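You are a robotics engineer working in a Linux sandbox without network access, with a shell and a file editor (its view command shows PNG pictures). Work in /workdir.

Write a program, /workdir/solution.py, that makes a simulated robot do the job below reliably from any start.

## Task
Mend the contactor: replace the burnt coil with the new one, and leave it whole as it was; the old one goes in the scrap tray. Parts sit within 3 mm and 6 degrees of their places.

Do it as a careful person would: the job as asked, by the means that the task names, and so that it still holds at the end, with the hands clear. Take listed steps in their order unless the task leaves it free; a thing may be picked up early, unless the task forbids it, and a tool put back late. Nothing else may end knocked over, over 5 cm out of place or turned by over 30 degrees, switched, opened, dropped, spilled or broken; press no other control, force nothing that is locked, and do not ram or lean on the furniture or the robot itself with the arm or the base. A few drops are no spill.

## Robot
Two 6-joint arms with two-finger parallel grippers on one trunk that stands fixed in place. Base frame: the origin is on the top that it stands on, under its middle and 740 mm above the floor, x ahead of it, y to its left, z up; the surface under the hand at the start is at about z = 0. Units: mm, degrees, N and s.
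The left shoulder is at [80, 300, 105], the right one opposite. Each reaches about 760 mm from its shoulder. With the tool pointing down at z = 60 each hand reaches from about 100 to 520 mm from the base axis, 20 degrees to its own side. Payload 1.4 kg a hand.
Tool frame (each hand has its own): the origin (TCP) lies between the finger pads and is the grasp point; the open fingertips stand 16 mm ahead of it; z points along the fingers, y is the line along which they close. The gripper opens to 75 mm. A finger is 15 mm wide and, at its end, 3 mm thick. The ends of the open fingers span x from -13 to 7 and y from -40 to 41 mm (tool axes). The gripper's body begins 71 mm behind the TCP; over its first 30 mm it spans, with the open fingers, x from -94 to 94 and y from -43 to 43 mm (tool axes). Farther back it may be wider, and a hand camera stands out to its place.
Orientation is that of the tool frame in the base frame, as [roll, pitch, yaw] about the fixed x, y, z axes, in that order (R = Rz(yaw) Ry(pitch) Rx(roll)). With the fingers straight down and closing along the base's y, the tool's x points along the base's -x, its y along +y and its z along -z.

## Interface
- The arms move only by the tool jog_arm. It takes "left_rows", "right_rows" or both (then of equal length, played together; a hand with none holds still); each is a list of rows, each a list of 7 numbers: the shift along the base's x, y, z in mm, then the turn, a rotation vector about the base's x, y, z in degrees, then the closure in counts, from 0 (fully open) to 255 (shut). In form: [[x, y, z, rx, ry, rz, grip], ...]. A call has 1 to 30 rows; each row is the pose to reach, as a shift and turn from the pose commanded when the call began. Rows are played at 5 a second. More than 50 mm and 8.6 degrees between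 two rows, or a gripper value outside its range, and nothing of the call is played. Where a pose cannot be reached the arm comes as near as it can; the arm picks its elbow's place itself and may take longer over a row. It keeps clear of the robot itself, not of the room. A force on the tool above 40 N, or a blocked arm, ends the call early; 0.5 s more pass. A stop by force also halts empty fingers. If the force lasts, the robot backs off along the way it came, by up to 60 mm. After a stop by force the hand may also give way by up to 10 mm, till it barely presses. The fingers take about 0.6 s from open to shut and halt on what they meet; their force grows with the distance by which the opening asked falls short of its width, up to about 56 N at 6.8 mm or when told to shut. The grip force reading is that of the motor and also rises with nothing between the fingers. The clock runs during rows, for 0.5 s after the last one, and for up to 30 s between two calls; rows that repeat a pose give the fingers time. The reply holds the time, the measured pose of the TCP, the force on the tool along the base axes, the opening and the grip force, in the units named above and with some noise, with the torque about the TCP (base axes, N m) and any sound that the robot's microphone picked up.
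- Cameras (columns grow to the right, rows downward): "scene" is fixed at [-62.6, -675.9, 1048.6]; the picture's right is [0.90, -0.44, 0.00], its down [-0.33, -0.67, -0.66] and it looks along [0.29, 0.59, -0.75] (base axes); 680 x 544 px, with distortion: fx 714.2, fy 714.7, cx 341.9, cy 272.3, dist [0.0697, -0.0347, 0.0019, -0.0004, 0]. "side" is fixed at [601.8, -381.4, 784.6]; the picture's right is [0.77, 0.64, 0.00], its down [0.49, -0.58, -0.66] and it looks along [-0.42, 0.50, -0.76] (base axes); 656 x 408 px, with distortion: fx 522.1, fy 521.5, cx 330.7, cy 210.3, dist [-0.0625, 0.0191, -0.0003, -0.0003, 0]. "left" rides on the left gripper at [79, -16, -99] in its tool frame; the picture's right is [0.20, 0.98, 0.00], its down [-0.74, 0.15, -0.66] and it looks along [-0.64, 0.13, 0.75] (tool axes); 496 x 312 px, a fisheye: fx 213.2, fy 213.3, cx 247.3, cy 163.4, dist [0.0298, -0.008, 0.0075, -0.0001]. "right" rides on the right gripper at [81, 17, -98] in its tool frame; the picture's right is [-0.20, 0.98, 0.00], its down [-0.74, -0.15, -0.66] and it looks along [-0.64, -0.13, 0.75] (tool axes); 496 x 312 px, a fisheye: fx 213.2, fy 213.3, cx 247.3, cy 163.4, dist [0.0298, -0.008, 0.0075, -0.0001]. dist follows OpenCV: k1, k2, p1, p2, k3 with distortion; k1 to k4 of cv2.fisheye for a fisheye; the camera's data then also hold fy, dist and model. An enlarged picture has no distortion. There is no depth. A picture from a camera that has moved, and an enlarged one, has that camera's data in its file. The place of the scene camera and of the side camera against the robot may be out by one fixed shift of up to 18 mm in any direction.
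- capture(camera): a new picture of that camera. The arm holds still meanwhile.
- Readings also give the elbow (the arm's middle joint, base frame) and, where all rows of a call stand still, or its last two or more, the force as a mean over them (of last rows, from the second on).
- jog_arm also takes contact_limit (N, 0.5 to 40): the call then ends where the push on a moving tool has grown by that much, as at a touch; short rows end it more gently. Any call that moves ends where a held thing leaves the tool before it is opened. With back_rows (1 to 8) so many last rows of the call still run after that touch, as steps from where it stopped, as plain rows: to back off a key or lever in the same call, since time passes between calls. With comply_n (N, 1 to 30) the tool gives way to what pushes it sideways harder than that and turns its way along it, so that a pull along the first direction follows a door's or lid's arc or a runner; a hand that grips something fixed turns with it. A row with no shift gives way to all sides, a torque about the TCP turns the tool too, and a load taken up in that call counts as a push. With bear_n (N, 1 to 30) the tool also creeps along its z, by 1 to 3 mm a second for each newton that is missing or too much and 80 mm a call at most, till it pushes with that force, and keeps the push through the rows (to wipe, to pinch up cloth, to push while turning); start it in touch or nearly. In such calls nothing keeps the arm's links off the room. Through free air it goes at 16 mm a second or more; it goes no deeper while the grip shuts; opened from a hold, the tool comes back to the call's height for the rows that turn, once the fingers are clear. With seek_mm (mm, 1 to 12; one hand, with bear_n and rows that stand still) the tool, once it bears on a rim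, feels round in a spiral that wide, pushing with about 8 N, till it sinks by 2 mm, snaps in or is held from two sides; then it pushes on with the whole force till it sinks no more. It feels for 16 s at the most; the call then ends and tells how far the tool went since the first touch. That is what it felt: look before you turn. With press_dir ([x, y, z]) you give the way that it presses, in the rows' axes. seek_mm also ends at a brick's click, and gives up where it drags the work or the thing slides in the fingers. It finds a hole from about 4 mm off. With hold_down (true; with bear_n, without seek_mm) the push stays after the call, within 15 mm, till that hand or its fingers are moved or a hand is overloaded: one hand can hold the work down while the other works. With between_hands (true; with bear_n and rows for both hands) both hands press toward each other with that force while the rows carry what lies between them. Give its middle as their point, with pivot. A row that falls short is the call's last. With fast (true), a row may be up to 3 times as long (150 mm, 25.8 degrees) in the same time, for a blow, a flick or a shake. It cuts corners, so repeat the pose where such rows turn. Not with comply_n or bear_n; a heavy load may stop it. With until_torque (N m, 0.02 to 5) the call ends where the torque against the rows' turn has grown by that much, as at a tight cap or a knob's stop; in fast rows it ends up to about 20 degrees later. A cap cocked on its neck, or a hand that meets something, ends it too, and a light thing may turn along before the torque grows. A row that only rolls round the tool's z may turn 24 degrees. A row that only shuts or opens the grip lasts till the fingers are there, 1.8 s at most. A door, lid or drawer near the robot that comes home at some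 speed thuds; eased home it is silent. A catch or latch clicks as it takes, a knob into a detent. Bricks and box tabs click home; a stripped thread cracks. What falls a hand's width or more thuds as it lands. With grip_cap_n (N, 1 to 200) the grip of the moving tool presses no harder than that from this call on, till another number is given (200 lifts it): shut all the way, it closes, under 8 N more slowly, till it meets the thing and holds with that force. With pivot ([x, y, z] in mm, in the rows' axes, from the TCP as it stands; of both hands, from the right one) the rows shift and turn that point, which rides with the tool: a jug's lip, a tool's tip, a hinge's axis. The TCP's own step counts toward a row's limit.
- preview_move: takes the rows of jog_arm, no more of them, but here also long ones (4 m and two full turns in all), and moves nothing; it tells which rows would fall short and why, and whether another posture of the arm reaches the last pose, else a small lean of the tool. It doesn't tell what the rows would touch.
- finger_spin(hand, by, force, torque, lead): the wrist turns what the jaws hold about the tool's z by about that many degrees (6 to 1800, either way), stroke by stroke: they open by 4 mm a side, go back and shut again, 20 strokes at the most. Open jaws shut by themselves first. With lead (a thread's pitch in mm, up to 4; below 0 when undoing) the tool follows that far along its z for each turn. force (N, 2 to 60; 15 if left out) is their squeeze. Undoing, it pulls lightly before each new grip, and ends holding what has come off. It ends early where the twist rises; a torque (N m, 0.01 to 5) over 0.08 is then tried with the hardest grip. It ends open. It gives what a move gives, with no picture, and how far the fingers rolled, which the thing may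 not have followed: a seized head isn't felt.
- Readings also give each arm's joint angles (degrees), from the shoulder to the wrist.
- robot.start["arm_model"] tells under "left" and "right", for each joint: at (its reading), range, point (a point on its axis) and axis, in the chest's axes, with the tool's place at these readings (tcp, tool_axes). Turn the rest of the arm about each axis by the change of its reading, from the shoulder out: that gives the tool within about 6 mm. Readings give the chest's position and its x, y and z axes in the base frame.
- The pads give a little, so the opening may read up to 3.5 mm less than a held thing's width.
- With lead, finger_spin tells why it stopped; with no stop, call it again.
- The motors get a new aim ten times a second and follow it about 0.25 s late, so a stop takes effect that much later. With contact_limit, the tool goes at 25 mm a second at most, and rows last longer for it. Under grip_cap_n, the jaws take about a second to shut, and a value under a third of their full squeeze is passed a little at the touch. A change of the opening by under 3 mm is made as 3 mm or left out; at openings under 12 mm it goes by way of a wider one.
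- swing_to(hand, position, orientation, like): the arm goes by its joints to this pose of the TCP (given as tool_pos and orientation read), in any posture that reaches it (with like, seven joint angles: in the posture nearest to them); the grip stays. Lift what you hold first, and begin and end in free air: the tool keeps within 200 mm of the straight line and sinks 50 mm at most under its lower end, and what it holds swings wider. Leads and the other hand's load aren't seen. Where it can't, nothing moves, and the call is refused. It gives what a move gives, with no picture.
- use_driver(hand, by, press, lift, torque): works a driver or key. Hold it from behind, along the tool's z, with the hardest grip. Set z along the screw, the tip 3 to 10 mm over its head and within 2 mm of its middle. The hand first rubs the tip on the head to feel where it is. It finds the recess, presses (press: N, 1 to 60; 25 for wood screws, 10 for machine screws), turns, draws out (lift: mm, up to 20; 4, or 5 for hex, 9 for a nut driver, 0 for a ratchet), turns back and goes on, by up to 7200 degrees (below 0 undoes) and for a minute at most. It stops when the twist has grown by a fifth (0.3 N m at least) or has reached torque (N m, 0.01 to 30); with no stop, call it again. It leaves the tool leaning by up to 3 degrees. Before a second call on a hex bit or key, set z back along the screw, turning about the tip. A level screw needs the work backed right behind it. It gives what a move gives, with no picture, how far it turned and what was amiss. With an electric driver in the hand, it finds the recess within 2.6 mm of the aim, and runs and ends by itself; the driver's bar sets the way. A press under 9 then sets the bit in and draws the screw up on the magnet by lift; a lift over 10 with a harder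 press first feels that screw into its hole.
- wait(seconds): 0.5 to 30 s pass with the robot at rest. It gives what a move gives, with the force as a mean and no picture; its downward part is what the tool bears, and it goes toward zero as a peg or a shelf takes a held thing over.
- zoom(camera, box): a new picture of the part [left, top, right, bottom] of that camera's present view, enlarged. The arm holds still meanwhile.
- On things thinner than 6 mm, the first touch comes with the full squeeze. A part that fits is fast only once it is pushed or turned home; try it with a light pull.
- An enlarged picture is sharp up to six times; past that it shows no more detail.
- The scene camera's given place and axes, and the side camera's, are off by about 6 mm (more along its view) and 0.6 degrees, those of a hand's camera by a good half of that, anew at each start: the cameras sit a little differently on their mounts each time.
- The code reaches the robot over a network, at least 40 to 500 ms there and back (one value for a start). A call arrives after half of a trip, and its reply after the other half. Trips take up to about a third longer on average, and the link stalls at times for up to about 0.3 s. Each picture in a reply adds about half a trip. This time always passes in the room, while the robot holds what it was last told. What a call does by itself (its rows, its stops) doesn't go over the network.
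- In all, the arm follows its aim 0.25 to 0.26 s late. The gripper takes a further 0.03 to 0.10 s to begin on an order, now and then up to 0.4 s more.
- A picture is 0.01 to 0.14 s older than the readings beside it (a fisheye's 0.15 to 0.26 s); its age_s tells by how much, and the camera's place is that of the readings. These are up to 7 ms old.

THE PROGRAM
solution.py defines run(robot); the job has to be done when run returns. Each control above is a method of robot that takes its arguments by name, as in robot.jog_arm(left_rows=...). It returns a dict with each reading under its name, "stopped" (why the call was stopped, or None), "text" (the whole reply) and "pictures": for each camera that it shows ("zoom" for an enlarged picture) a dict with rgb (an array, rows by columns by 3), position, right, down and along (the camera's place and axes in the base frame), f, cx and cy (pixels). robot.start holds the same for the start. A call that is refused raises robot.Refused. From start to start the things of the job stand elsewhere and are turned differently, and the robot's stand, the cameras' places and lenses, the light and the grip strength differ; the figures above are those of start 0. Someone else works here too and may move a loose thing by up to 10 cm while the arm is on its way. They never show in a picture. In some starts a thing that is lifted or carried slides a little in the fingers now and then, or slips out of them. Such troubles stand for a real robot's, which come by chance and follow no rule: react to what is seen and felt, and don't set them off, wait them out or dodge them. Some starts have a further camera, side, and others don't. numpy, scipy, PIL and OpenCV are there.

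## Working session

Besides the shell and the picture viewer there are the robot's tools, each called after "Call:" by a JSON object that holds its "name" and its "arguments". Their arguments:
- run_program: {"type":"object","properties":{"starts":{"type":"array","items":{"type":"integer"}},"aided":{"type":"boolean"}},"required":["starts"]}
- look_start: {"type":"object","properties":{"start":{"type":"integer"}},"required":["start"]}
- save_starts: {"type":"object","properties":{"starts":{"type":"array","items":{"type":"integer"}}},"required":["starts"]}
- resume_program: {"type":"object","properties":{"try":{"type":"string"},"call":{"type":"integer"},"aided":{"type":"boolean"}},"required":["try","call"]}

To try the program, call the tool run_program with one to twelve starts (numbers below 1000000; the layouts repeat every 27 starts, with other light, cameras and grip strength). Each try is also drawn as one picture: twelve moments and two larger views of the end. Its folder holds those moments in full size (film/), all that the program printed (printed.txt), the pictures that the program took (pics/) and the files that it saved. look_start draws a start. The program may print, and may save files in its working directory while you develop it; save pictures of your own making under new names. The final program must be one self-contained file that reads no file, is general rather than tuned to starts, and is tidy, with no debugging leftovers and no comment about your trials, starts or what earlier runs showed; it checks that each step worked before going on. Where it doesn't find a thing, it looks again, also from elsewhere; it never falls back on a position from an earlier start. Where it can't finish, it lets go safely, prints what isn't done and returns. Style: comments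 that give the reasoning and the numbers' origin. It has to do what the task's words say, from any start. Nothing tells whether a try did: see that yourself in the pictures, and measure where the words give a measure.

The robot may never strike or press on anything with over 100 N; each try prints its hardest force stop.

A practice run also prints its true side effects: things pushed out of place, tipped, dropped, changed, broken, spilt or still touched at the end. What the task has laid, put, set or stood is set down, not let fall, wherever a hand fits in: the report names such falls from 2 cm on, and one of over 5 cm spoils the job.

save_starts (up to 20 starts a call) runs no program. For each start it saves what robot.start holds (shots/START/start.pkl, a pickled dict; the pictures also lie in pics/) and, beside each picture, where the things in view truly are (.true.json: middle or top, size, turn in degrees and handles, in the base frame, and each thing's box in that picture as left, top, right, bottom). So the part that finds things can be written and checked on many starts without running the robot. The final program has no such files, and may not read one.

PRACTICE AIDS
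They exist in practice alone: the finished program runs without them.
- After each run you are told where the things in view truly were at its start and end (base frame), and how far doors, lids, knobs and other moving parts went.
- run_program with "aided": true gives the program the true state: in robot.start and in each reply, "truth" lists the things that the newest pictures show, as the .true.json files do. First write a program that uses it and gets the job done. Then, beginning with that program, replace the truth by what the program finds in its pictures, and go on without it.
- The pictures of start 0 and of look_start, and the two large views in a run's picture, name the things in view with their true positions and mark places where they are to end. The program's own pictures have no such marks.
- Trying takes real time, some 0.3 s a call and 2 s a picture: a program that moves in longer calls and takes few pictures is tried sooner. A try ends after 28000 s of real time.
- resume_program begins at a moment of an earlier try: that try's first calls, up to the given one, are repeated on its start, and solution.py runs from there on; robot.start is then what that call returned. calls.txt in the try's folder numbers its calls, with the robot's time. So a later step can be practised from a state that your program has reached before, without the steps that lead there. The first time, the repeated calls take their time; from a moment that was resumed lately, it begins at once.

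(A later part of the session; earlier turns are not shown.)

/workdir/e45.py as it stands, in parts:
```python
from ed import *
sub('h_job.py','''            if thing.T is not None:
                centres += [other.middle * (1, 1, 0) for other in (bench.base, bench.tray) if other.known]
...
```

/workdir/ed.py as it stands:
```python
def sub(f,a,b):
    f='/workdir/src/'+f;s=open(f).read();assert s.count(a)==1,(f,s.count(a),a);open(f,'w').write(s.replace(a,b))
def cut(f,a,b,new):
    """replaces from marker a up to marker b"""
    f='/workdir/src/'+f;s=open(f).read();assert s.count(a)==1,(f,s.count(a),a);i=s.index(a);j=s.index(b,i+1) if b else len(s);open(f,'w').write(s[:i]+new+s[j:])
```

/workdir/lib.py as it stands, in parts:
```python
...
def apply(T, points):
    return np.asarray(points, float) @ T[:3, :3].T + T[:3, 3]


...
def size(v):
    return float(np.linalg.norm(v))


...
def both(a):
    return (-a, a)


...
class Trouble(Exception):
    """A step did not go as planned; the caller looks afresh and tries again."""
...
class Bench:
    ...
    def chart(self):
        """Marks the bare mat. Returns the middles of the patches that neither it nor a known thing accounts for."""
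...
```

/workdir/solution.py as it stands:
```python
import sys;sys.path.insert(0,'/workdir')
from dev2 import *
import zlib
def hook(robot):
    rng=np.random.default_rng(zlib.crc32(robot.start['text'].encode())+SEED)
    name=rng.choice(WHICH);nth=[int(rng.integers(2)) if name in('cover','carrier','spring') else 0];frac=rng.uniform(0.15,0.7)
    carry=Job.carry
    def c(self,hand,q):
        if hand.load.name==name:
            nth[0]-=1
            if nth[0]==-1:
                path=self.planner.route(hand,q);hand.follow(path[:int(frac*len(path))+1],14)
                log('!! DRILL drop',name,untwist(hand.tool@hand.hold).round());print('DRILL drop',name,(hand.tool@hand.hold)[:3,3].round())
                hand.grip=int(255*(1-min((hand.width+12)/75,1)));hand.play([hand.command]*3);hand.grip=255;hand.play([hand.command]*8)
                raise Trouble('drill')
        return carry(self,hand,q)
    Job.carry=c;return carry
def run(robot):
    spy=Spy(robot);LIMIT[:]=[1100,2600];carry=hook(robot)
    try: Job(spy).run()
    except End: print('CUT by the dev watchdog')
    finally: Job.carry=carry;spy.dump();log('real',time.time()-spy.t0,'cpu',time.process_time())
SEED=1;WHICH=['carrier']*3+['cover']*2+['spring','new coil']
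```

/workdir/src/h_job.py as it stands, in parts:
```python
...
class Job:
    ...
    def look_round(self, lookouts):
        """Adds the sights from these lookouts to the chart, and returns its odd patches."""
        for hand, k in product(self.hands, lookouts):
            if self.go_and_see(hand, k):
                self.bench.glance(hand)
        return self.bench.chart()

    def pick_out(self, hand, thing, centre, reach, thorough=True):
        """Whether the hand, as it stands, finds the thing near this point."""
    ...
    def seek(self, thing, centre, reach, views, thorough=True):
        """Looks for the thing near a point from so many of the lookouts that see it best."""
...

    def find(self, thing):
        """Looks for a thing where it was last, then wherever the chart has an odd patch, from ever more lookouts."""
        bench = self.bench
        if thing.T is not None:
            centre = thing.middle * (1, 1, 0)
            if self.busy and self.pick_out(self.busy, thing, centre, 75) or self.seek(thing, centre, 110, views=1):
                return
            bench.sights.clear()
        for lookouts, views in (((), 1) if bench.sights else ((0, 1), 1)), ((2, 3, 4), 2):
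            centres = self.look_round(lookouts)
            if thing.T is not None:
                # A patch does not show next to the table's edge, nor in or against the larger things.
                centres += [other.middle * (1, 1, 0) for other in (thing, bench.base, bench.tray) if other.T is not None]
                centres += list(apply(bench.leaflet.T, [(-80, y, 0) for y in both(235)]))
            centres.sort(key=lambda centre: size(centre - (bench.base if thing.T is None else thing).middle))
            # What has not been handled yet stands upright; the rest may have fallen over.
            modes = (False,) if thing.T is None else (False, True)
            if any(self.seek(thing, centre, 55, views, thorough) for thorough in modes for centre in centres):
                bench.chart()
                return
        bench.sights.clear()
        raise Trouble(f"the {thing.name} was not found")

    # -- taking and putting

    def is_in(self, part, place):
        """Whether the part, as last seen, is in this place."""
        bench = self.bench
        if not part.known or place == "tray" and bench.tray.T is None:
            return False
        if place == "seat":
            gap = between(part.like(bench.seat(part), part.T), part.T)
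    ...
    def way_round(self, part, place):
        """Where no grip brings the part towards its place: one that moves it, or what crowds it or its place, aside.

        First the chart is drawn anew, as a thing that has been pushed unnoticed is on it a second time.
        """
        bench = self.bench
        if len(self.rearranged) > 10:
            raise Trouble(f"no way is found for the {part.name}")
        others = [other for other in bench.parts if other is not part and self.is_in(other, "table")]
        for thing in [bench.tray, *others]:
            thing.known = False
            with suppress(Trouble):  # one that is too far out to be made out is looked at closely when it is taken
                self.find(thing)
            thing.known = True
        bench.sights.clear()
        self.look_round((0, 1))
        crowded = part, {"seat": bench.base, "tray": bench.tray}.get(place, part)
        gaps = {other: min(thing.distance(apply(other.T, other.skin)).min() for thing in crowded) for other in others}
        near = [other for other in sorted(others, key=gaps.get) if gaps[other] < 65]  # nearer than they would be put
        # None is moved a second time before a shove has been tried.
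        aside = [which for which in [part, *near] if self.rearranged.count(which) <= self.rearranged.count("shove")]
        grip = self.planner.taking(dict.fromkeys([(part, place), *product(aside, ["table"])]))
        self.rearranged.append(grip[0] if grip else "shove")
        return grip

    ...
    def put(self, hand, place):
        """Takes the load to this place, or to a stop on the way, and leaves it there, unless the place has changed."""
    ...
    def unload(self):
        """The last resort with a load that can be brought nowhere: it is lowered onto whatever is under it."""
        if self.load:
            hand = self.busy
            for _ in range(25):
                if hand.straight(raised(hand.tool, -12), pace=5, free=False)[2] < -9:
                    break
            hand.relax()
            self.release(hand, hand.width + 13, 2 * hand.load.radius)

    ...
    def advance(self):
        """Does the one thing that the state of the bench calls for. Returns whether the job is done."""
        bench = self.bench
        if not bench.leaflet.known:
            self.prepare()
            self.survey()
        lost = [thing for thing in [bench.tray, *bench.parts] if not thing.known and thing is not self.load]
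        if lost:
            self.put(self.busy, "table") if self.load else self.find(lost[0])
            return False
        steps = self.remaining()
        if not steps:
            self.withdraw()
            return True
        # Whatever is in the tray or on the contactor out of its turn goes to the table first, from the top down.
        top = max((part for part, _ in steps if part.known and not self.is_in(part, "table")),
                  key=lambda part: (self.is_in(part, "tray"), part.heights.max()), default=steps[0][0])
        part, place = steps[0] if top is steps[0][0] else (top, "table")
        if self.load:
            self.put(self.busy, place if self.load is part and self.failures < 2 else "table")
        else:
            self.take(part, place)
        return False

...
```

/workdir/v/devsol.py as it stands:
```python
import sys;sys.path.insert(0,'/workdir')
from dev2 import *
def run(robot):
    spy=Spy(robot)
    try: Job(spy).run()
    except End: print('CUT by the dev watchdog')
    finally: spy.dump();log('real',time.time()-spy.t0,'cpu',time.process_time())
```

```bash
cd /workdir && cat > e46.py <<'EOF'
from ed import *
sub('h_job.py','''            with suppress(Trouble):  # one that is too far out to be made out is looked at closely when it is taken
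                self.find(thing)
            thing.known = True
''','''            self.find(thing)
            thing.known = True  # if it is too far out to show well, the close look before its next use will tell
''')
cut('h_job.py','    def find(self, thing):','    # -- taking and putting','''    def find(self, thing):
        """Whether a thing is found where it was last, or else at an odd patch of the chart, from ever more lookouts."""
        bench = self.bench
        if thing.T is not None:
            centre = thing.middle * (1, 1, 0)
            if self.busy and self.pick_out(self.busy, thing, centre, 75) or self.seek(thing, centre, 110, views=1):
                return True
            bench.sights.clear()
        for lookouts, views in (((), 1) if bench.sights else ((0, 1), 1)), ((2, 3, 4), 2):
            centres = self.look_round(lookouts)
            if thing.T is not None:
                # No patch shows next to the table's edge, in the tray or the contactor, or against the leaflet's ends.
                centres += [near.middle * (1, 1, 0) for near in (thing, bench.base, bench.tray) if near.T is not None]
                centres += list(apply(bench.leaflet.T, [(-80, y, 0) for y in both(235)]))
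            centres.sort(key=lambda centre: size(centre - (bench.base if thing.T is None else thing).middle))
            # What has not been handled yet stands upright; the rest may have fallen over.
            modes = (False,) if thing.T is None else (False, True)
            if any(self.seek(thing, centre, 55, views, thorough) for thorough in modes for centre in centres):
                bench.chart()
                return True
        bench.sights.clear()
        return False

''')
sub('h_job.py','''            self.put(self.busy, "table") if self.load else self.find(lost[0])
            return False
''','''            if self.load:
                self.put(self.busy, "table")
            elif not self.find(lost[0]):
                raise Trouble(f"the {lost[0].name} was not found")
            return False
''')
EOF
python3 e46.py; grep -n "def both" -A3 src/*.py; grep -n "self.find(" src/*.py; python3 build.py; awk 'length>120' src/*.py; cp lib.py v/lib45.py; cat src/e_hand.py
```

```text
src/a_geometry.py:134:def both(a):
src/a_geometry.py-135-    return (-a, a)
src/a_geometry.py-136-
src/a_geometry.py-137-
src/h_job.py:308:            self.find(thing)
src/h_job.py:567:            elif not self.find(lost[0]):
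# ----------------------------------------------------------------------------------------------
# A hand. Its readings are off by up to a centimetre and some degrees, so every sight of a known
# thing feeds a Kalman filter that holds the errors of the arm's foot, its joints and its tool.
# ----------------------------------------------------------------------------------------------

ERROR_SPREAD = np.r_[4, 4, 4, 1, 1, 1, [2] * 6, 3, 3, 3, 2, 2, 2]  # foot, joints, tool: 2 to 6 degrees in all
PLAY = 0.12  # degrees of backlash in a joint, which no reading shows
# Degrees by which each joint's command lies beyond it when it has turned down, and up (from the readings).
# The shoulder's friction grows with its load; its figures hold with the tool 330 mm out.
FRICTION = np.array([(-0.4, -1.0, -0.7, -0.45, -0.45, -0.4), (0.4, 0.55, 0.4, 0.45, 0.5, 0.45)])
STIFFNESS = np.array([70, 65, 70, 15, 15, 15])  # N m a radian: the force readings against the joints' lag
SEARCH = (6, 6, 5, 7, 7, 8)  # mm and degrees: how near a sliding match comes, however free the thing is
SHOULDER = np.eye(6)[1]
FULL_OPENING = 75.0
NARROW = 12  # mm; opened no more than this, the fingers hide least


class Trouble(Exception):
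    """A step did not go as planned; the caller looks afresh and tries again."""


def aimed(position, pitch=0.0, yaw=0.0):
    """The tool pointing down, then pitched forward and turned about the vertical."""
    return shift(*position) @ spin(0, 0, yaw) @ spin(0, 180 - pitch, 0)


class Hand:
    def __init__(self, robot, name, side):
        self.robot, self.name, self.side = robot, name, side
        self.arm = Kinematics(robot.start, name)
        # The elbow is straight at about 15 degrees; past 131 the hand can meet its own arm (preview_move tells so).
        self.arm.limits[2] = 28, 131
        self.note(robot.start)
        self.command, self.grip = self.read, 0
        self.lens = WideView(robot.start["pictures"][name])
        self.listed_mount = self.mount = inv(self.read) @ self.lens.T
        self.error, self.doubt, self.q_seen = np.zeros(18), np.diag(ERROR_SPREAD ** 2.0), self.q
        self.friction = FRICTION
        self.mat = np.array(MAT, float)  # the mat's colour to this camera
        self.load, self.hold = None, None  # the part that it holds, and that part's pose in the tool's frame

    def note(self, reply):
        turn = Rotation.from_euler("xyz", reply[self.name + "_orientation"], degrees=True)
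        self.read = pose(turn.as_matrix(), reply[self.name + "_tool_pos"])
        self.q = self.arm.joints(self.read)
        self.width = reply[self.name + "_grip_width"]
        self.force = np.array(reply[self.name + "_contact_force"])

    # -- where it truly is

    def tool_at(self, q, error=None):
        error = self.error if error is None else error
        return twist(error[:6]) @ self.arm.forward(q + error[6:12]) @ twist(error[12:])

    def joints_for(self, tools):
        return self.arm.joints(inv(twist(self.error[:6])) @ tools @ inv(twist(self.error[12:]))) - self.error[6:12]

    def slack(self, q):
        """Degrees to the nearest joint limit; negative where out of reach."""
        return np.minimum(q - self.arm.limits[:, 0], self.arm.limits[:, 1] - q).min(-1)

    def within_limits(self, q, spare=1):
        """At its limit the wrist stops, and the tool pitches forward instead."""
        return np.clip(q, self.arm.limits[:, 0] + spare, self.arm.limits[:, 1] - spare)

    @property
    def tool(self):
        return self.tool_at(self.q)

    @property
    def camera(self):
        return self.tool @ self.mount

    @property
    def skin(self):
        """Points on the fingers and the load, in the tool's frame."""
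        fingers = finger_points(round(self.width))[::2]
        return np.vstack([fingers, apply(self.hold, self.load.skin)]) if self.load else fingers

    # -- seeing

    def zoom(self, points):
        """An enlarged view of these points of the room, no finer than the shapes are known: 4 pixels a mm."""
        X = apply(inv(self.camera), points)
        picture = self.robot.zoom(camera=self.name, box=self.lens.box_for(X))["pictures"]["zoom"]
        return self.placed(View(picture, np.clip(4 * X[:, 2].mean() / picture["f"], 0.3, 1)))

    def faces(self, point):
        return bool(self.lens.shows(apply(inv(self.camera), point)))

    def capture(self):
        view = self.placed(WideView(self.robot.capture(camera=self.name)["pictures"][self.name]))
        colours = view.smooth[:view.rgb.shape[0] // 2].reshape(-1, 3)  # the near half, where the mat prevails
        bluish = colours[(colours[:, 2] > 1.2 * colours[:, 0]) & (colours[:, 2] > 50)]
        if len(bluish) > 0.15 * len(colours):
            self.mat = np.median(bluish, axis=0)
        return view

    def placed(self, view):
        """Takes the reading that comes with a picture, and gives the picture its true place."""
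        self.read = view.T @ inv(self.listed_mount)
        self.q = self.arm.joints(self.read)
        # What the filter leaves out (backlash, flex) grows with the way that a joint has gone.
        way = np.abs(self.q - self.q_seen)
        self.doubt[6:12, 6:12] += np.diag(PLAY ** 2 + (0.012 * way) ** 2)
        view.T, self.q_seen = self.camera, self.q
        return view

    def find_mount(self):
        """The camera sits about 4 mm and 0.4 degrees off its listed place; the open fingers show where.

        Anything may lie behind them, so nothing is asked of it but that it is lighter than they are.
        """
        fingers, behind = finger_shape(self.width), Shape([block(both(2000), both(2000), (500, 501), WHITE)], step=1000)
        view = self.zoom(apply(self.tool, fingers.points))
        fit = Fit(view, fingers, inv(self.listed_mount), [4, 4, 4, 0.4, 0.4, 0.4], [(behind, np.eye(4))],
                  about=self.listed_mount, wide=2)
        if fit.quality > CERTAIN:
            self.mount = inv(fit.T)
        return fit.quality > CERTAIN

    def in_front(self):
        """Fingers and load, as they stand before the camera."""
        scene = [(finger_shape(round(self.width)), inv(self.mount))]
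        return scene + ([(self.load.shape, inv(self.mount) @ self.hold)] if self.load else [])

    def measure(self, view, shape, T, freedom, others, seen=None):
        """Fits a shape that should stand at T, give or take its freedom (six spreads, in the room's axes).

        The search begins where it should appear, or where it was `seen` before the camera a moment ago.
        """
        about = inv(T) @ shift(*apply(T, shape.middle))
        guess = inv(self.camera) @ T
        cameras = [self.tool_at(self.q, self.error + step) @ self.mount for step in 0.01 * np.eye(18)]
        J = np.array([untwist(inv(camera @ guess @ about) @ T @ about) for camera in cameras]).T / 0.01
        spread, searched = (J @ self.doubt @ J.T + np.diag(np.square(free))
                            for free in (freedom, np.minimum(freedom, SEARCH)))
        scene = self.in_front() + [(other, inv(self.camera) @ place) for other, place in others]
        far = np.sqrt(np.trace(searched[:3, :3])) > 4
        fit = Fit(view, shape, guess if seen is None else seen, np.linalg.cholesky(searched), scene, about, 1 + far)
        gain = self.doubt @ J.T @ np.linalg.inv(spread)
        fit.error = self.error + gain @ untwist(inv(guess @ about) @ fit.T @ about)
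        fit.doubt = self.doubt - gain @ (spread - np.linalg.inv(np.linalg.inv(spread) + fit.information)) @ gain.T
        fit.place = self.tool_at(self.q, fit.error) @ self.mount @ fit.T
        return fit

    def believe(self, fit):
        self.error, self.doubt = fit.error, (fit.doubt + fit.doubt.T) / 2

    def anchor(self, move):
        """Moves the hand's idea of the room along the table, and leaves that much open till the next sight."""
        self.error[:6] = untwist(move @ twist(self.error[:6]))
        self.doubt[:6, :6] += np.diag(np.square([15, 15, 0, 0, 0, 2]))

    # -- moving

    def play(self, poses, **options):
        """Sends these poses (as the readings count them) as rows. Returns why it was stopped, if it was."""
        steps = np.vstack([line(a, b, 45, 8) for a, b in zip([self.command, *poses], poses)])
        for first in range(0, len(steps), 30):
            batch = steps[first:first + 30]
            rows = [[*map(float, between(self.command, T)), self.grip] for T in batch]
            self.reply = self.robot.jog_arm(**{self.name + "_rows": rows}, **options)
            self.note(self.reply)
            stop = self.reply["stopped"] or ("out of reach" if "out of reach" in self.reply["text"] else None)
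            self.command = self.read if stop else batch[-1]
            # A joint's reading is off by some degrees, so its end may come sooner than the model says.
            for joint in set(re.findall(r"joint ([1-6]) at its end", self.reply["text"])):
                self.arm.limits[int(joint) - 1] += 4, -4
            if stop:
                return stop
        return None

    def loading(self, q):
        """The factor on each joint's friction in these postures."""
        out = np.linalg.norm((self.arm.forward(q)[..., :3, 3] - self.arm.points[0])[..., :2], axis=-1)
        return 1 + np.multiply.outer(np.maximum(out / 330, 0.5) - 1, SHOULDER)

    def driven(self, q, sense=0):
        """What to command so that the joints, turning in this sense, come to q.

        With no sense a joint rests in the middle of its dead band, where it does not creep.
        """
        low, high = self.friction
        return self.arm.forward(q + self.loading(q) * (high + low + sense * (high - low)) / 2)

    def follow(self, path, pace, free=True):
        """Goes through these joint angles at `pace` mm a row, and rests. A free move tells about the friction."""
        corners = np.vstack([self.q, path])
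        tools = self.arm.forward(corners)
        way = np.r_[0, np.cumsum([max(size(d[:3]), 4 * size(d[3:]), 1e-6) for d in map(between, tools, tools[1:])])]
        count = int(np.ceil(1.3 * way[-1] / pace))
        k = np.arange(count + 1) / count
        eased = way[-1] * (k - 0.12 * np.sin(2 * np.pi * k))
        rows = np.array([np.interp(eased, way, joint) for joint in corners.T]).T
        sense = np.sign(np.diff(rows, axis=0)) * (np.ptp(corners, axis=0) > 0.07)
        led = self.driven(rows[1:], sense)
        stop = self.play([*led, led[-1], led[-1], self.driven(rows[-1])])
        if stop:
            raise Trouble(stop)
        if free:
            self.learn(rows[0], rows[-1], sense[-1])

    def learn(self, start, aim, sense):
        """Half of a joint's miss is chance, half is friction. One that has not moved needs more than its miss."""
        miss = aim - self.q
        if miss[3] > 1.5 and self.q[3] > self.arm.limits[3, 1] - 10:  # that is not friction but the wrist's end
            self.arm.limits[3, 1] = self.q[3]
            return
        stuck = (sense * (self.q - start) < 0.3 * sense * (aim - start)) & (sense * miss > 0.12)
        telling = (sense != 0) | (np.abs(miss) > 0.3)
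        change = np.where(stuck, miss + 0.12 * sense, 0.5 * miss * telling) / self.loading(aim)
        low, high = np.clip(self.friction + change * np.array([sense <= 0, sense >= 0]), -3, 3)
        self.friction = np.array([np.where(sense > 0, np.minimum(low, high - 0.4), low),
                                  np.where(sense < 0, np.maximum(high, low + 0.4), high)])
        if np.abs(self.friction).max() > 2.9:  # friction alone stays under 2 degrees
            raise Trouble("something is in the hand's way")

    def straight(self, goal, pace=8.0, free=True):
        """Goes along a straight line to a true pose; returns by how much it fell short."""
        path = self.joints_for(line(self.tool, goal))
        if self.slack(path).min() < min(self.slack(self.q), 0) - 4:
            raise Trouble("out of reach")
        self.follow(self.within_limits(path, -1), pace, free)
        return between(self.tool, goal)

    def rise(self, height):
        """Goes straight up to this height. With the wrist at its limit, it pitches forward about its load's foot."""
        foot = (self.tool @ self.hold if self.load else self.tool)[:3, 3]
        axis = np.cross(level(foot - self.arm.points[0]), UP)
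        pitched = np.array([turned(self.tool, foot, pitch * axis) for pitch in np.arange(0, 20, 0.25)])
        steps = [self.joints_for(raised(pitched, lift)) for lift in np.arange(3, height - self.tool[2, 3] + 2, 3)]
        path = [q[self.slack(q) > 1][0] for q in steps if self.slack(q).max() > 1]
        if path:
            self.follow(path, pace=6, free=False)

    def nudge(self, goal, point):
        """A small move that must be exact at this point of the room; repeated while the readings say that it helps.

        Each joint that moves comes to rest some 0.15 degrees off by chance. So only those are moved that
        leave the least error to be expected, with height and tilt counting less than the place.
        """
        weight = 1 / np.array([0.4, 0.4, 1.2, 1.0, 1.0, 0.7])

        def change(T):
            return weight * untwist(shift(*-point) @ T @ inv(self.tool) @ shift(*point))

        def outcome(joints):
            step = np.linalg.lstsq(J * joints, wanted, rcond=1e-6)[0]
            return size(wanted - J @ step) ** 2 + size(0.15 * J * joints) ** 2, list(step)
        if size(change(goal) / weight) > 9:
            self.straight(goal, pace=5)
        for attempt in range(4):
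            J, wanted = np.array([change(T) for T in self.tool_at(self.q + 0.01 * np.eye(6))]).T / 0.01, change(goal)
            expected, step = min(outcome(joints) for joints in product((0, 1), repeat=6) if any(joints))
            if attempt and expected > size(wanted) ** 2 - 1.5 or size(wanted / weight) > 12:
                break
            self.follow([self.q + step], pace=4)

    def lower(self, most, push=10):
        """Lets the tool down by `most` mm, or till it is held back by `push` mm (0.7 N each); returns whether it was.

        Near the table the shoulder alone moves it about straight down, and more evenly than several joints would.
        """
        q, top = self.q, self.tool[2, 3]
        step = SHOULDER / (top - self.tool_at(q + SHOULDER)[2, 3])
        for depth in np.arange(3, most + push + 4, 3):
            stop = self.play([self.driven(q + depth * step, SHOULDER)] * 2)
            if stop:
                raise Trouble(stop)
            sunk = top - self.tool[2, 3]
            if sunk > most or depth - sunk > push:
                break
        self.relax()
        return sunk <= most

    def leads(self, force):
        """By how much the joints' commands must run ahead for this force (a vector) and nothing else.

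        A command that merely lies beyond the tool also twists it, which jams a part in its guides.
        """
        lever = np.degrees(self.tool_at(self.q + 0.01 * np.eye(6))[:, :3, 3] - self.tool[:3, 3]) / 0.01 / 1000
        return np.degrees(lever @ force / STIFFNESS)

    def bear(self, force):
        """Pulls or pushes with this force. Returns why it was stopped, if it was."""
        return self.play([self.driven(self.q + self.leads(force))] * 2)

    def pull_out(self, height):
        """Lifts the load by this much; returns False if it sticks. A tight part needs up to 25 N.

        While it sticks, arm and pads stretch by 0.17 mm a newton; once it is free, the tool jumps by 0.8 or more.
        """
        start = self.tool
        self.straight(raised(start, 7), pace=4, free=False)
        for force in range(6, 39, 3):
            if self.tool[2, 3] > start[2, 3] + 2 + force / 4:
                return self.straight(raised(start, height), pace=6, free=False)[2] < 20
            stop = self.bear(min(force, 33) * UP)  # the arm stops itself at 40 N
            if stop:
                raise Trouble(stop)
        return False

    def feel_round(self):
        """Bears down with 4 N and goes round a spiral, out to 3 mm and back, so that a part on a rim drops in."""
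        turn = np.linspace(0, 3.5, 50)
        radius = np.minimum(turn, 6 * (3.5 - turn))
        tools = [shift(r * np.cos(a), r * np.sin(a), 0) @ self.tool for r, a in zip(radius, 2 * np.pi * turn)]
        self.follow(self.joints_for(np.array(tools)) + self.leads(-4 * UP), pace=2, free=False)
        self.relax()

    def relax(self):
        """Takes the command back to where the tool is, so that it no longer pushes."""
        self.play([self.driven(self.q)])

    def open(self, width=FULL_OPENING):
        self.grip, self.load = int(round(255 * (1 - min(width / FULL_OPENING, 1)))), None
        self.play([self.command] * 2)

    def shut(self, force):
        self.grip = 255
        self.play([self.command] * 6, grip_cap_n=force)
```

```bash
cd /workdir && cp v/devsol.py solution.py
```

```text
(no output)
```

Call:
{"name": "run_program", "arguments": {"starts": [200,201,202,203,208,216,217,218,219,220,221,222]}}

```text
start 200: the program ran to its end; ended at 600 s after 328 calls; force stops 0; side effects: none; picture: runs/045_start200/film.png
truly, at the start (base frame, mm): new coil middle [270.0, 220.0, 16.0], turned 146.0 degrees; contactor cover middle [300.0, -20.0, 69.0], turned -90.0 degrees; scrap tray top [358.0, -297.0, 3.0], turned -118.0 degrees; scrap tray middle [358.0, -297.0, 18.0], turned -118.0 degrees; leaflet middle [563.0, 49.0, 133.0], turned -95.0 degrees; green coil middle [150.0, -480.0, 25.0], turned 9.0 degrees
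truly, at the end (base frame, mm): new coil middle [301.0, -19.0, 36.0], turned 90.0 degrees; return spring middle [301.0, -19.0, 58.0], turned -95.0 degrees; contact carrier middle [300.0, -19.0, 79.0], turned -90.0 degrees; contactor cover middle [300.0, -20.0, 69.0], turned -90.0 degrees; burnt coil middle [356.0, -296.0, 20.0], turned -90.0 degrees; scrap tray top [358.0, -297.0, 3.0], turned -118.0 degrees; green coil middle [150.0, -480.0, 25.0], turned 9.0 degrees; scrap tray middle [358.0, -297.0, 18.0], turned -118.0 degrees
The contactor is mended, and the burnt coil is in the scrap tray.

start 201: the program ran to its end; ended at 729 s after 398 calls; force stops 0; side effects: none; picture: runs/045_start201/film.png
truly, at the start (base frame, mm): new coil middle [324.0, 111.0, 16.0], turned 159.0 degrees; contactor cover middle [300.0, -20.0, 69.0], turned -90.0 degrees; scrap tray top [243.0, -325.0, 3.0], turned -105.0 degrees; scrap tray middle [243.0, -325.0, 18.0], turned -105.0 degrees; leaflet middle [541.0, -9.0, 133.0], turned -92.0 degrees; green coil middle [150.0, -480.0, 25.0], turned 9.0 degrees
truly, at the end (base frame, mm): new coil middle [301.0, -20.0, 36.0], turned 90.0 degrees; return spring middle [301.0, -21.0, 58.0], turned -100.0 degrees; contact carrier middle [299.0, -19.0, 79.0], turned -90.0 degrees; contactor cover middle [300.0, -20.0, 69.0], turned -90.0 degrees; burnt coil middle [242.0, -324.0, 20.0], turned 2.0 degrees; scrap tray top [243.0, -325.0, 3.0], turned -105.0 degrees; green coil middle [150.0, -480.0, 25.0], turned 9.0 degrees; scrap tray middle [243.0, -325.0, 18.0], turned -105.0 degrees
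The contactor is mended, and the burnt coil is in the scrap tray.

start 202: the program ran to its end; ended at 629 s after 385 calls; force stops 0; side effects: none; picture: runs/045_start202/film.png
truly, at the start (base frame, mm): new coil middle [437.0, 80.0, 16.0], turned 6.0 degrees; contactor cover middle [350.0, 80.0, 69.0], turned -90.0 degrees; scrap tray top [298.0, -142.0, 3.0], turned -67.0 degrees; scrap tray middle [298.0, -142.0, 18.0], turned -67.0 degrees; green coil middle [200.0, -380.0, 25.0], turned 9.0 degrees; leaflet middle [615.0, 168.0, 133.0], turned -91.0 degrees
truly, at the end (base frame, mm): new coil middle [351.0, 79.0, 36.0], turned -90.0 degrees; contactor cover middle [350.0, 80.0, 69.0], turned -90.0 degrees; burnt coil middle [298.0, -143.0, 20.0], turned -149.0 degrees; scrap tray top [298.0, -142.0, 3.0], turned -67.0 degrees; green coil middle [200.0, -380.0, 25.0], turned 9.0 degrees; scrap tray middle [298.0, -142.0, 18.0], turned -67.0 degrees
The contactor is mended, and the burnt coil is in the scrap tray.

start 203: the program ran to its end; ended at 604 s after 373 calls; force stops 0; side effects: none; picture: runs/045_start203/film.png
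truly, at the start (base frame, mm): new coil middle [324.0, 183.0, 16.0], turned -94.0 degrees; contactor cover middle [350.0, 30.0, 69.0], turned -90.0 degrees; scrap tray top [279.0, -242.0, 3.0], turned -80.0 degrees; scrap tray middle [279.0, -242.0, 18.0], turned -80.0 degrees; leaflet middle [584.0, 129.0, 133.0], turned -104.0 degrees; green coil middle [200.0, -430.0, 25.0], turned 9.0 degrees
truly, at the end (base frame, mm): new coil middle [351.0, 29.0, 36.0], turned -90.0 degrees; contact carrier middle [350.0, 30.0, 79.0], turned -90.0 degrees; contactor cover middle [350.0, 30.0, 69.0], turned -90.0 degrees; burnt coil middle [277.0, -241.0, 20.0], turned -151.0 degrees; scrap tray top [279.0, -242.0, 3.0], turned -80.0 degrees; green coil middle [200.0, -430.0, 25.0], turned 9.0 degrees; scrap tray middle [279.0, -242.0, 18.0], turned -80.0 degrees
The contactor is mended, and the burnt coil is in the scrap tray.

start 208: the program ran to its end; ended at 588 s after 358 calls; force stops 0; side effects: none; picture: runs/045_start208/film.png
truly, at the start (base frame, mm): new coil middle [221.0, 170.0, 16.0], turned -17.0 degrees; contactor cover middle [300.0, 80.0, 69.0], turned -90.0 degrees; scrap tray top [339.0, -93.0, 3.0], turned -74.0 degrees; scrap tray middle [339.0, -93.0, 18.0], turned -74.0 degrees; green coil middle [150.0, -380.0, 25.0], turned 9.0 degrees; leaflet middle [526.0, 46.0, 133.0], turned -91.0 degrees
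truly, at the end (base frame, mm): new coil middle [301.0, 79.0, 36.0], turned -90.0 degrees; return spring middle [301.0, 79.0, 58.0], turned -94.0 degrees; contactor cover middle [300.0, 80.0, 69.0], turned -90.0 degrees; burnt coil middle [340.0, -91.0, 20.0], turned -147.0 degrees; scrap tray top [339.0, -93.0, 3.0], turned -74.0 degrees; green coil middle [150.0, -380.0, 25.0], turned 9.0 degrees
The contactor is mended, and the burnt coil is in the scrap tray.

start 216: the program ran to its end; ended at 530 s after 334 calls; force stops 0; side effects: none; picture: runs/045_start216/film.png
truly, at the start (base frame, mm): new coil middle [371.0, 173.0, 16.0], turned 78.0 degrees; contactor cover middle [300.0, 80.0, 69.0], turned -90.0 degrees; scrap tray top [285.0, -127.0, 3.0], turned -109.0 degrees; scrap tray middle [285.0, -127.0, 18.0], turned -109.0 degrees; leaflet middle [567.0, 107.0, 133.0], turned -88.0 degrees; green coil middle [150.0, -380.0, 25.0], turned 9.0 degrees
truly, at the end (base frame, mm): new coil middle [301.0, 79.0, 36.0], turned 90.0 degrees; return spring middle [301.0, 79.0, 58.0], turned -94.0 degrees; contactor cover middle [300.0, 80.0, 69.0], turned -90.0 degrees; burnt coil middle [284.0, -127.0, 20.0], turned -149.0 degrees; scrap tray top [285.0, -127.0, 3.0], turned -109.0 degrees; green coil middle [150.0, -380.0, 25.0], turned 9.0 degrees; scrap tray middle [285.0, -127.0, 18.0], turned -109.0 degrees
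The contactor is mended, and the burnt coil is in the scrap tray.

start 217: the program ran to its end; ended at 947 s after 435 calls; force stops 0; side effects: none; picture: runs/045_start217/film.png
truly, at the start (base frame, mm): new coil middle [133.0, -31.0, 16.0], turned 52.0 degrees; contactor cover middle [250.0, -20.0, 69.0], turned -90.0 degrees; scrap tray top [269.0, -176.0, 3.0], turned -88.0 degrees; scrap tray middle [269.0, -176.0, 18.0], turned -88.0 degrees; leaflet middle [485.0, -103.0, 133.0], turned -88.0 degrees; green coil middle [100.0, -480.0, 25.0], turned 9.0 degrees
truly, at the end (base frame, mm): new coil middle [251.0, -19.0, 36.0], turned -90.0 degrees; contact carrier middle [249.0, -20.0, 79.0], turned -89.0 degrees; contactor cover middle [250.0, -20.0, 69.0], turned -90.0 degrees; burnt coil middle [267.0, -177.0, 20.0], turned -92.0 degrees; scrap tray top [269.0, -176.0, 3.0], turned -88.0 degrees; green coil middle [100.0, -480.0, 25.0], turned 9.0 degrees; scrap tray middle [269.0, -176.0, 18.0], turned -88.0 degrees
The contactor is mended, and the burnt coil is in the scrap tray.

start 218: the program ran to its end; ended at 709 s after 449 calls; force stops 1, the hardest at 40 N; side effects: none; picture: runs/045_start218/film.png
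truly, at the start (base frame, mm): new coil middle [449.0, 88.0, 16.0], turned 144.0 degrees; contactor cover middle [350.0, 80.0, 69.0], turned -90.0 degrees; scrap tray top [263.0, -184.0, 3.0], turned -90.0 degrees; scrap tray middle [263.0, -184.0, 18.0], turned -90.0 degrees; green coil middle [200.0, -380.0, 25.0], turned 9.0 degrees; leaflet middle [603.0, 7.0, 133.0], turned -90.0 degrees
truly, at the end (base frame, mm): new coil middle [351.0, 79.0, 36.0], turned 90.0 degrees; return spring middle [351.0, 80.0, 58.0], turned -99.0 degrees; contactor cover middle [350.0, 80.0, 69.0], turned -90.0 degrees; burnt coil middle [265.0, -182.0, 20.0], turned -150.0 degrees; scrap tray top [263.0, -184.0, 3.0], turned -90.0 degrees; green coil middle [200.0, -380.0, 25.0], turned 9.0 degrees; scrap tray middle [263.0, -184.0, 18.0], turned -90.0 degrees
The contactor is mended, and the burnt coil is in the scrap tray.

start 219: the program ran to its end; ended at 708 s after 401 calls; force stops 0; side effects: none; picture: runs/045_start219/film.png
truly, at the start (base frame, mm): new coil middle [272.0, 251.0, 16.0], turned 92.0 degrees; contactor cover middle [300.0, -20.0, 69.0], turned -90.0 degrees; scrap tray top [250.0, -314.0, 3.0], turned -107.0 degrees; scrap tray middle [250.0, -314.0, 18.0], turned -107.0 degrees; leaflet middle [551.0, 82.0, 133.0], turned -88.0 degrees; green coil middle [150.0, -480.0, 25.0], turned 9.0 degrees
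truly, at the end (base frame, mm): new coil middle [301.0, -19.0, 36.0], turned 90.0 degrees; return spring middle [301.0, -19.0, 58.0], turned -88.0 degrees; contactor cover middle [300.0, -20.0, 69.0], turned -91.0 degrees; burnt coil middle [243.0, -316.0, 20.0], turned 88.0 degrees; scrap tray top [251.0, -317.0, 3.0], turned -109.0 degrees; green coil middle [150.0, -480.0, 25.0], turned 9.0 degrees; scrap tray middle [251.0, -317.0, 18.0], turned -109.0 degrees
The contactor is mended, and the burnt coil is in the scrap tray.

start 220: the program ran to its end; ended at 711 s after 377 calls; force stops 0; side effects: none; picture: runs/045_start220/film.png
truly, at the start (base frame, mm): new coil middle [250.0, 79.0, 16.0], turned -160.0 degrees; contactor cover middle [300.0, -70.0, 69.0], turned -90.0 degrees; scrap tray top [468.0, -320.0, 3.0], turned -100.0 degrees; scrap tray middle [468.0, -320.0, 18.0], turned -100.0 degrees; leaflet middle [504.0, 12.0, 133.0], turned -99.0 degrees; green coil middle [150.0, -530.0, 25.0], turned 9.0 degrees
truly, at the end (base frame, mm): new coil middle [301.0, -69.0, 36.0], turned 90.0 degrees; contactor cover middle [300.0, -70.0, 69.0], turned -90.0 degrees; burnt coil middle [466.0, -320.0, 20.0], turned -93.0 degrees; scrap tray top [468.0, -320.0, 3.0], turned -100.0 degrees; green coil middle [150.0, -530.0, 25.0], turned 9.0 degrees; scrap tray middle [468.0, -320.0, 18.0], turned -100.0 degrees
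The contactor is mended, and the burnt coil is in the scrap tray.

start 221: the program ran to its end; ended at 579 s after 344 calls; force stops 0; side effects: none; picture: runs/045_start221/film.png
truly, at the start (base frame, mm): new coil middle [454.0, -113.0, 16.0], turned 166.0 degrees; contactor cover middle [350.0, 30.0, 69.0], turned -90.0 degrees; scrap tray top [273.0, -230.0, 3.0], turned -124.0 degrees; scrap tray middle [273.0, -230.0, 18.0], turned -124.0 degrees; green coil middle [200.0, -430.0, 25.0], turned 9.0 degrees; leaflet middle [620.0, 111.0, 133.0], turned -92.0 degrees
truly, at the end (base frame, mm): new coil middle [351.0, 29.0, 36.0], turned 90.0 degrees; return spring middle [351.0, 29.0, 58.0], turned -92.0 degrees; contactor cover middle [350.0, 30.0, 69.0], turned -90.0 degrees; burnt coil middle [273.0, -231.0, 20.0], turned -152.0 degrees; scrap tray top [273.0, -230.0, 3.0], turned -124.0 degrees; green coil middle [200.0, -430.0, 25.0], turned 9.0 degrees; scrap tray middle [273.0, -230.0, 18.0], turned -124.0 degrees
The contactor is mended, and the burnt coil is in the scrap tray.

start 222: the program ran to its end; ended at 575 s after 333 calls; force stops 0; side effects: none; picture: runs/045_start222/film.png
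truly, at the start (base frame, mm): new coil middle [397.0, 81.0, 16.0], turned 137.0 degrees; contactor cover middle [350.0, -20.0, 69.0], turned -90.0 degrees; scrap tray top [464.0, -309.0, 3.0], turned -48.0 degrees; scrap tray middle [464.0, -309.0, 18.0], turned -48.0 degrees; green coil middle [200.0, -480.0, 25.0], turned 9.0 degrees; leaflet middle [622.0, 51.0, 133.0], turned -89.0 degrees
truly, at the end (base frame, mm): new coil middle [351.0, -19.0, 36.0], turned 90.0 degrees; contactor cover middle [350.0, -20.0, 69.0], turned -90.0 degrees; burnt coil middle [462.0, -309.0, 20.0], turned -87.0 degrees; scrap tray top [464.0, -309.0, 3.0], turned -48.0 degrees; green coil middle [200.0, -480.0, 25.0], turned 9.0 degrees; scrap tray middle [464.0, -309.0, 18.0], turned -48.0 degrees
The contactor is mended, and the burnt coil is in the scrap tray.
```

```bash
cd /workdir && python3 sm.py 45 2>&1 | head -60; cat sm.py
```

```text
045_start220 rrrrrrrrr snap
045_start221 llllrllll snap
045_start219 lrrlrrllrrl snap
    [181] nudge: something is in the hand's way <burnt coil tray>
045_start208 llllrllll snap
045_start203 lllllllll snap
045_start202 lllllrlll snap
045_start217 rrrrrrllllr snap
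    [91] carry: the held thing left the tool <carrier table>
045_start201 rlrrrrrrlr snap
045_start216 llllllll snap
045_start222 rrrrlrrr snap
045_start218 lllllrllll snap
    [173] pull_out: the force on the tool passed its limit at 40 N (the readings are from afte <burnt coil tray>
045_start200 lrrrrrrl snap
"""summary of the latest runs: python3 sm.py first [last]"""
import sys,glob,re,os
a=int(sys.argv[1]);b=int(sys.argv[2]) if len(sys.argv)>2 else 10**6
for d in sorted(glob.glob('/workdir/runs/*'),key=lambda d:int(os.path.basename(d).split('_')[0])):
    n=int(os.path.basename(d).split('_')[0])
    if not a<=n<=b or not os.path.exists(d+'/log.txt'): continue
    L=open(d+'/log.txt').read().split('\n');part='';out=[];last=None
    for l in L:
        m=re.search(r'> take (.*) t=',l)
        if m: part=m.group(1)
        if '!!' in l and 'TROUBLE' in l or 'REFUSED' in l or 'thud' in l:
            t=re.sub(r'; the commanded.*|!! (TROUBLE in )?|stopped in row \d+ \(\w+ hand\): ','',l)[:90]+f' <{part}>'
            if t.split(']',1)[1]!=last: out.append(t)
            last=t.split(']',1)[1]
    hands=''.join(m.group(1) for l in L for m in [re.search(r'taking (\w)',l)] if m)
    print(os.path.basename(d),hands,'snap' if any('snap' in l for l in L) else '-');[print('   ',o) for o in out[:6]]
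```

```bash
cd /workdir && awk -F'[][]' '$2>=160 && $2<=215' runs/045_start219/log.txt | cut -c1-220; echo ------; awk -F'[][]' '$2>=160 && $2<=200' runs/045_start218/log.txt | cut -c1-220
```

```text
[160] > set_down left  t=313.6
[161]   straight l to [ 235.1 -135.2   31. ] short [ 0.6 -0.5 -1.4 -0.1  0.1  0.1] F [ 2.3 -4.7  0.2] w 45.5
[169]   lower 25.0 held=True z 1.8 F [-0.3  1.3 -1.4]
[171]   rise to 64.9 got 64.6 slack 34.3
[172]     fit OLD_COIL q=0.91 n=626 f=596 d=[ 1.1  0.5 -0.7 -0.2 -2.   0.3]
[172] > take burnt coil tray t=328.2
[172]   taking right burnt coil q=[ 40.  27. 102.  71.  86.   9.] grasp=[ -0.  -1.  27. -20.  20.  88.] w=38 (35, 25, 58)
[172]   route left n=94 top=164
[174]   route right n=72 top=162
[177]     fit OLD_COIL q=0.93 n=419 f=681 d=[ 1.8 -3.8 -0.1 -0.5  0.2  0.5]
[177]     gap 2.74 0.01
[178]   straight r to [ 235.3 -140.6   63.1] short [-1.4 -0.6 -0.2 -0.2  0.4  0.2] F [0.9 1.4 0.4] w 57.8
[179]   straight r to [ 235.3 -140.6   30.1] short [-0.1  0.3 -4.9 -0.1  0.3 -0.2] F [1.6 1.5 3.4] w 57.8
[179] > steer right burnt coil    t=351.5
[180]     fit OLD_COIL q=0.89 n=430 f=571 d=[-0.6  0.3 -0.5  0.2  0.3 -0.1]
[180]     gap 1.25 7.83
[181] !! TROUBLE in nudge: something is in the hand's way
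[181] > recover  t=353.7
[183]   rise to 63.3 got 62.5 slack 9.6
[183] > take burnt coil tray t=356.9
[183]   taking right burnt coil q=[ 67.  14. 120.  58. 109. -51.] grasp=[  1.  -0.  27. -39.   0. 176.] w=46 (35, 15, 66)
[183]   route right n=40 top=78
[186]     fit OLD_COIL q=0.87 n=476 f=678 d=[ 0.   3.4  1.   0.2  0.8 -0.1]
[186]     gap 1.89 -0.13
[187]   straight r to [ 238.6 -140.8   62.8] short [ 0.9 -0.6 -0.  -0.2  0.1 -0. ] F [ 0.7  0.3 -0.1] w 66.0
[188]   straight r to [ 238.6 -140.8   29.8] short [-0.1  0.8 -0.8 -0.3  0.1 -0.1] F [-0.1 -0.4 -0.5] w 66.0
[188] > steer right burnt coil    t=368.2
[189]     fit OLD_COIL q=0.78 n=536 f=556 d=[ 0.  -0.9  0.1 -0.3  0.2  0. ]
[189]     gap 2.08 2.94
[190]   nudge z 28.0 short [ 0.2  0.3 -0.1  0.2 -0.4 -0.3] F [-0.5 -1.3 -1.1] fr [-0.6 -0.7  0.9  0. ]
[191]     fit OLD_COIL q=0.76 n=531 f=545 d=[ 0.2  0.1 -0.2 -0.   0.  -0. ]
[191]     gap 1.00 0.49
[192]   shut w 45.5
[193]   straight r to [ 238.4 -141.    35.2] short [-0.5 -1.   2.3 -0.3  0.1  0. ] F [-0.2  0.2 -1.5] w 45.5
[194]   straight r to [ 238.4 -141.    43.2] short [-0.1 -1.2  2.  -0.2 -0.  -0.1] F [ 0.  -0.5 -2.3] w 45.5
[194]   pull_out True
[195]     fit OLD_COIL q=0.62 n=530 f=546 d=[-0.9 -0.3 -0.3  0.1 -0.   0.1]
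[195] > put right tray t=376.2
[195]   lacking 0
[195]   leaving tray [ 252. -315.    5.    0.    0.  180.] q=[ -3.  16. 117.  68.  91.  -3.] hold=[   1.9    0.    27.2   38.9   -0.5 -175.5]
[195]   route right n=57 top=101
[197]     fit OLD_COIL q=0.63 n=531 f=548 d=[ 0.1  0.3 -0.   0.8 -0.6 -0.1]
[199]   carry True
[200]     fit OLD_COIL q=0.65 n=524 f=432 d=[-0.2 -0.  -0.4 -0.2  0.5 -0. ]
[200]     fit TRAY q=1.00 n=407 f=432 d=[-0.1  4.1 -0.5  0.9  0.6  0.4]
[200]     gap 2.24 0.05
[200] > set_down right  t=389.9
[201]   straight r to [ 249.  -314.6   40.5] short [-1.6  0.8  0.   0.   0.2  0.1] F [-1.1 -0.4 -1. ] w 45.5
[208]   lower 25.0 held=True z 8.1 F [ 1.   1.1 -0.2]
[210]   rise to 70.7 got 72.2 slack 7.6
[211]     fit OLD_COIL q=0.76 n=305 f=693 d=[-1.8  1.9 -3.2  0.3  5.8 -1.2]
[211] > take new coil seat t=403.0
[211]   taking left new coil q=[  9.  14. 116.  62.  88.  12.] grasp=[-2.  0. 26.  0. 15.  0.] w=46 (35, 15, 66)
[211]   route right n=47 top=164
[212]   route left n=52 top=163
[215]     fit NEW_COIL q=0.93 n=603 f=644 d=[-2.2 -0.3  0.7  0.2  0.2 -0. ]
------
[160]   nudge z 42.8 short [-0.4  0.5  0.2  0.2  0.2 -0. ] F [-0.1 -1.5  1.3] fr [-0.7 -0.3  0.8  0.3]
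[161]     fit BASE q=0.96 n=1053 f=292 d=[ 0.4  0.5  0.1  0.  -0.   0. ]
[161]     fit OLD_COIL q=0.00 n=0 f=292 d=[ 0. -0.  0. -0. -0. -0.]
[161]     gap 0.99 -0.88
[162]   shut w 49.7
[163]   straight l to [350.8  82.   49.1] short [-0.6 -0.9  6.7 -0.2 -0.  -0.2] F [-1.4  2.1 -7.2] w 49.7
[164]   bear [0. 0. 6.] z 42.9 lean 1.2 F [-0.4  1.2 -9.9] M [-0.23, -0.22, -0.05]
[165]   bear [0. 0. 9.] z 43.3 lean 1.4 F [  1.9  -1.2 -12.3] M [-0.02, -0.14, -0.05]
[166]   bear [ 0.  0. 12.] z 43.6 lean 1.6 F [  2.8  -1.8 -14.8] M [0.07, -0.03, -0.1]
[167]   bear [ 0.  0. 15.] z 43.9 lean 1.6 F [  3.3  -2.7 -19.3] M [0.06, -0.07, -0.06]
[168]   bear [ 0.  0. 18.] z 44.6 lean 1.7 F [  3.5  -1.9 -23. ] M [0.02, -0.1, -0.11]
[169]   bear [ 0.  0. 21.] z 44.8 lean 1.8 F [  1.6  -0.9 -27.8] M [-0.12, -0.23, -0.15]
[170]   bear [ 0.  0. 24.] z 45.3 lean 1.9 F [  3.8  -1.5 -31.4] M [-0.17, -0.19, -0.12]
[171]   bear [ 0.  0. 27.] z 45.6 lean 2.0 F [  3.4  -0.4 -34.3] M [-0.17, -0.28, -0.09]
[172]   bear [ 0.  0. 30.] z 46.2 lean 2.2 F [  2.5  -0.4 -35.4] M [-0.14, -0.21, -0.07]
[173] !! jog_arm stopped in row 2 (left hand): the force on the tool passed its limit at 40 N (the readings are from after the stop); the commanded pose is now the measured one []
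[173]   bear [ 0.  0. 33.] z 49.1 lean 2.6 F [ 0.4 -0.5  0.4] M [0.03, 0.1, -0.04]
[173] !! TROUBLE in pull_out: stopped in row 2 (left hand): the force on the tool passed its limit at 40 N (the readings are from after the stop); the commanded pose is now the measured one
[173] > recover  t=297.1
[175]   rise to 97.1 got 93.4 slack 22.0
[175] > put left tray t=301.8
[175]   lacking 0
[175]   leaving tray [ 271. -190.    6.    0.    0.  -60.] q=[68. 41. 72. 37. 95.  8.] hold=[ -7.    2.   22.    0.5 -30.1  -0.2]
[175]   route left n=45 top=108
[177]     fit OLD_COIL q=0.85 n=621 f=547 d=[ 0.2  3.1 -5.7  2.4  1.   0.7]
[177]   carry False
[177] > put left tray t=308.4
[177]   lacking 0
[177]   leaving tray [ 271. -190.    6.    0.    0.  -60.] q=[67. 40. 74. 35. 92.  8.] hold=[ -7.6   0.2  27.6  -2.  -31.   -0.3]
[177]   route left n=10 top=95
[178]   carry True
[179]     fit OLD_COIL q=0.78 n=626 f=383 d=[ 0.2 -0.1 -0.3  0.1  0.3 -0.1]
[179]     fit TRAY q=0.92 n=439 f=383 d=[ 4.3  1.9  0.7 -0.2  1.  -0.2]
[179]     gap 4.96 0.02
[179] > set_down left  t=311.7
[180]   straight l to [ 265.7 -177.9   41.3] short [-1.2 -0.8  1.5 -0.   0.1 -0.2] F [-0.1 -1.9  0.4] w 45.5
[187]   lower 25.0 held=True z 5.7 F [ 0.7 -0.4 -1.2]
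[189]   rise to 63.4 got 69.5 slack 44.6
[190]     fit OLD_COIL q=0.86 n=622 f=586 d=[-1.1  0.6 -0.8 -0.   0.3  0.2]
[190] > take new coil seat t=324.0
[190]   taking left new coil q=[ 31.  41.  72.  67. 111.  86.] grasp=[ -6.   0.  24.   0. -20.   0.] w=46 (35, 15, 66)
[190]   route left n=54 top=97
[193]     fit NEW_COIL q=0.01 n=539 f=624 d=[11.3 -9.6  2.9 -1.  -0.4  1.2]
[193] > find new coil t=333.1
[193] > pick_out left new coil   t=333.1
[194]     fit NEW_COIL q=0.24 n=595 f=316 d=[ 7.5 -7.9  2.4 -0.   0.1 -0.1]
[194]     fit NEW_COIL q=0.28 n=652 f=316 d=[-7.6  7.9  2.2  0.   0.  -0.2]
[194]     fit NEW_COIL q=0.94 n=615 f=316 d=[-10.7  -6.9  -0.7   0.2  -0.3   6.7]
[194]     fit NEW_COIL q=0.94 n=615 f=316 d=[10.7  6.9 -0.7 -0.2  0.3  6.7]
[195]     fit NEW_COIL q=0.97 n=466 f=362 d=[ 0.  -0.1  0.2  0.   0.2 -0.1]
[195]     fit NEW_COIL q=0.97 n=464 f=362 d=[-0. -0. -0. -0.  0.  0.]
[195] > take new coil seat t=333.1
[195]   taking right new coil q=[ 35.  35.  85.  32.  80. -13.] grasp=[ -6.   0.  23.   0. -30.   0.] w=46 (35, 15, 66)
[195]   route left n=81 top=181
[197]   route right n=69 top=164
```

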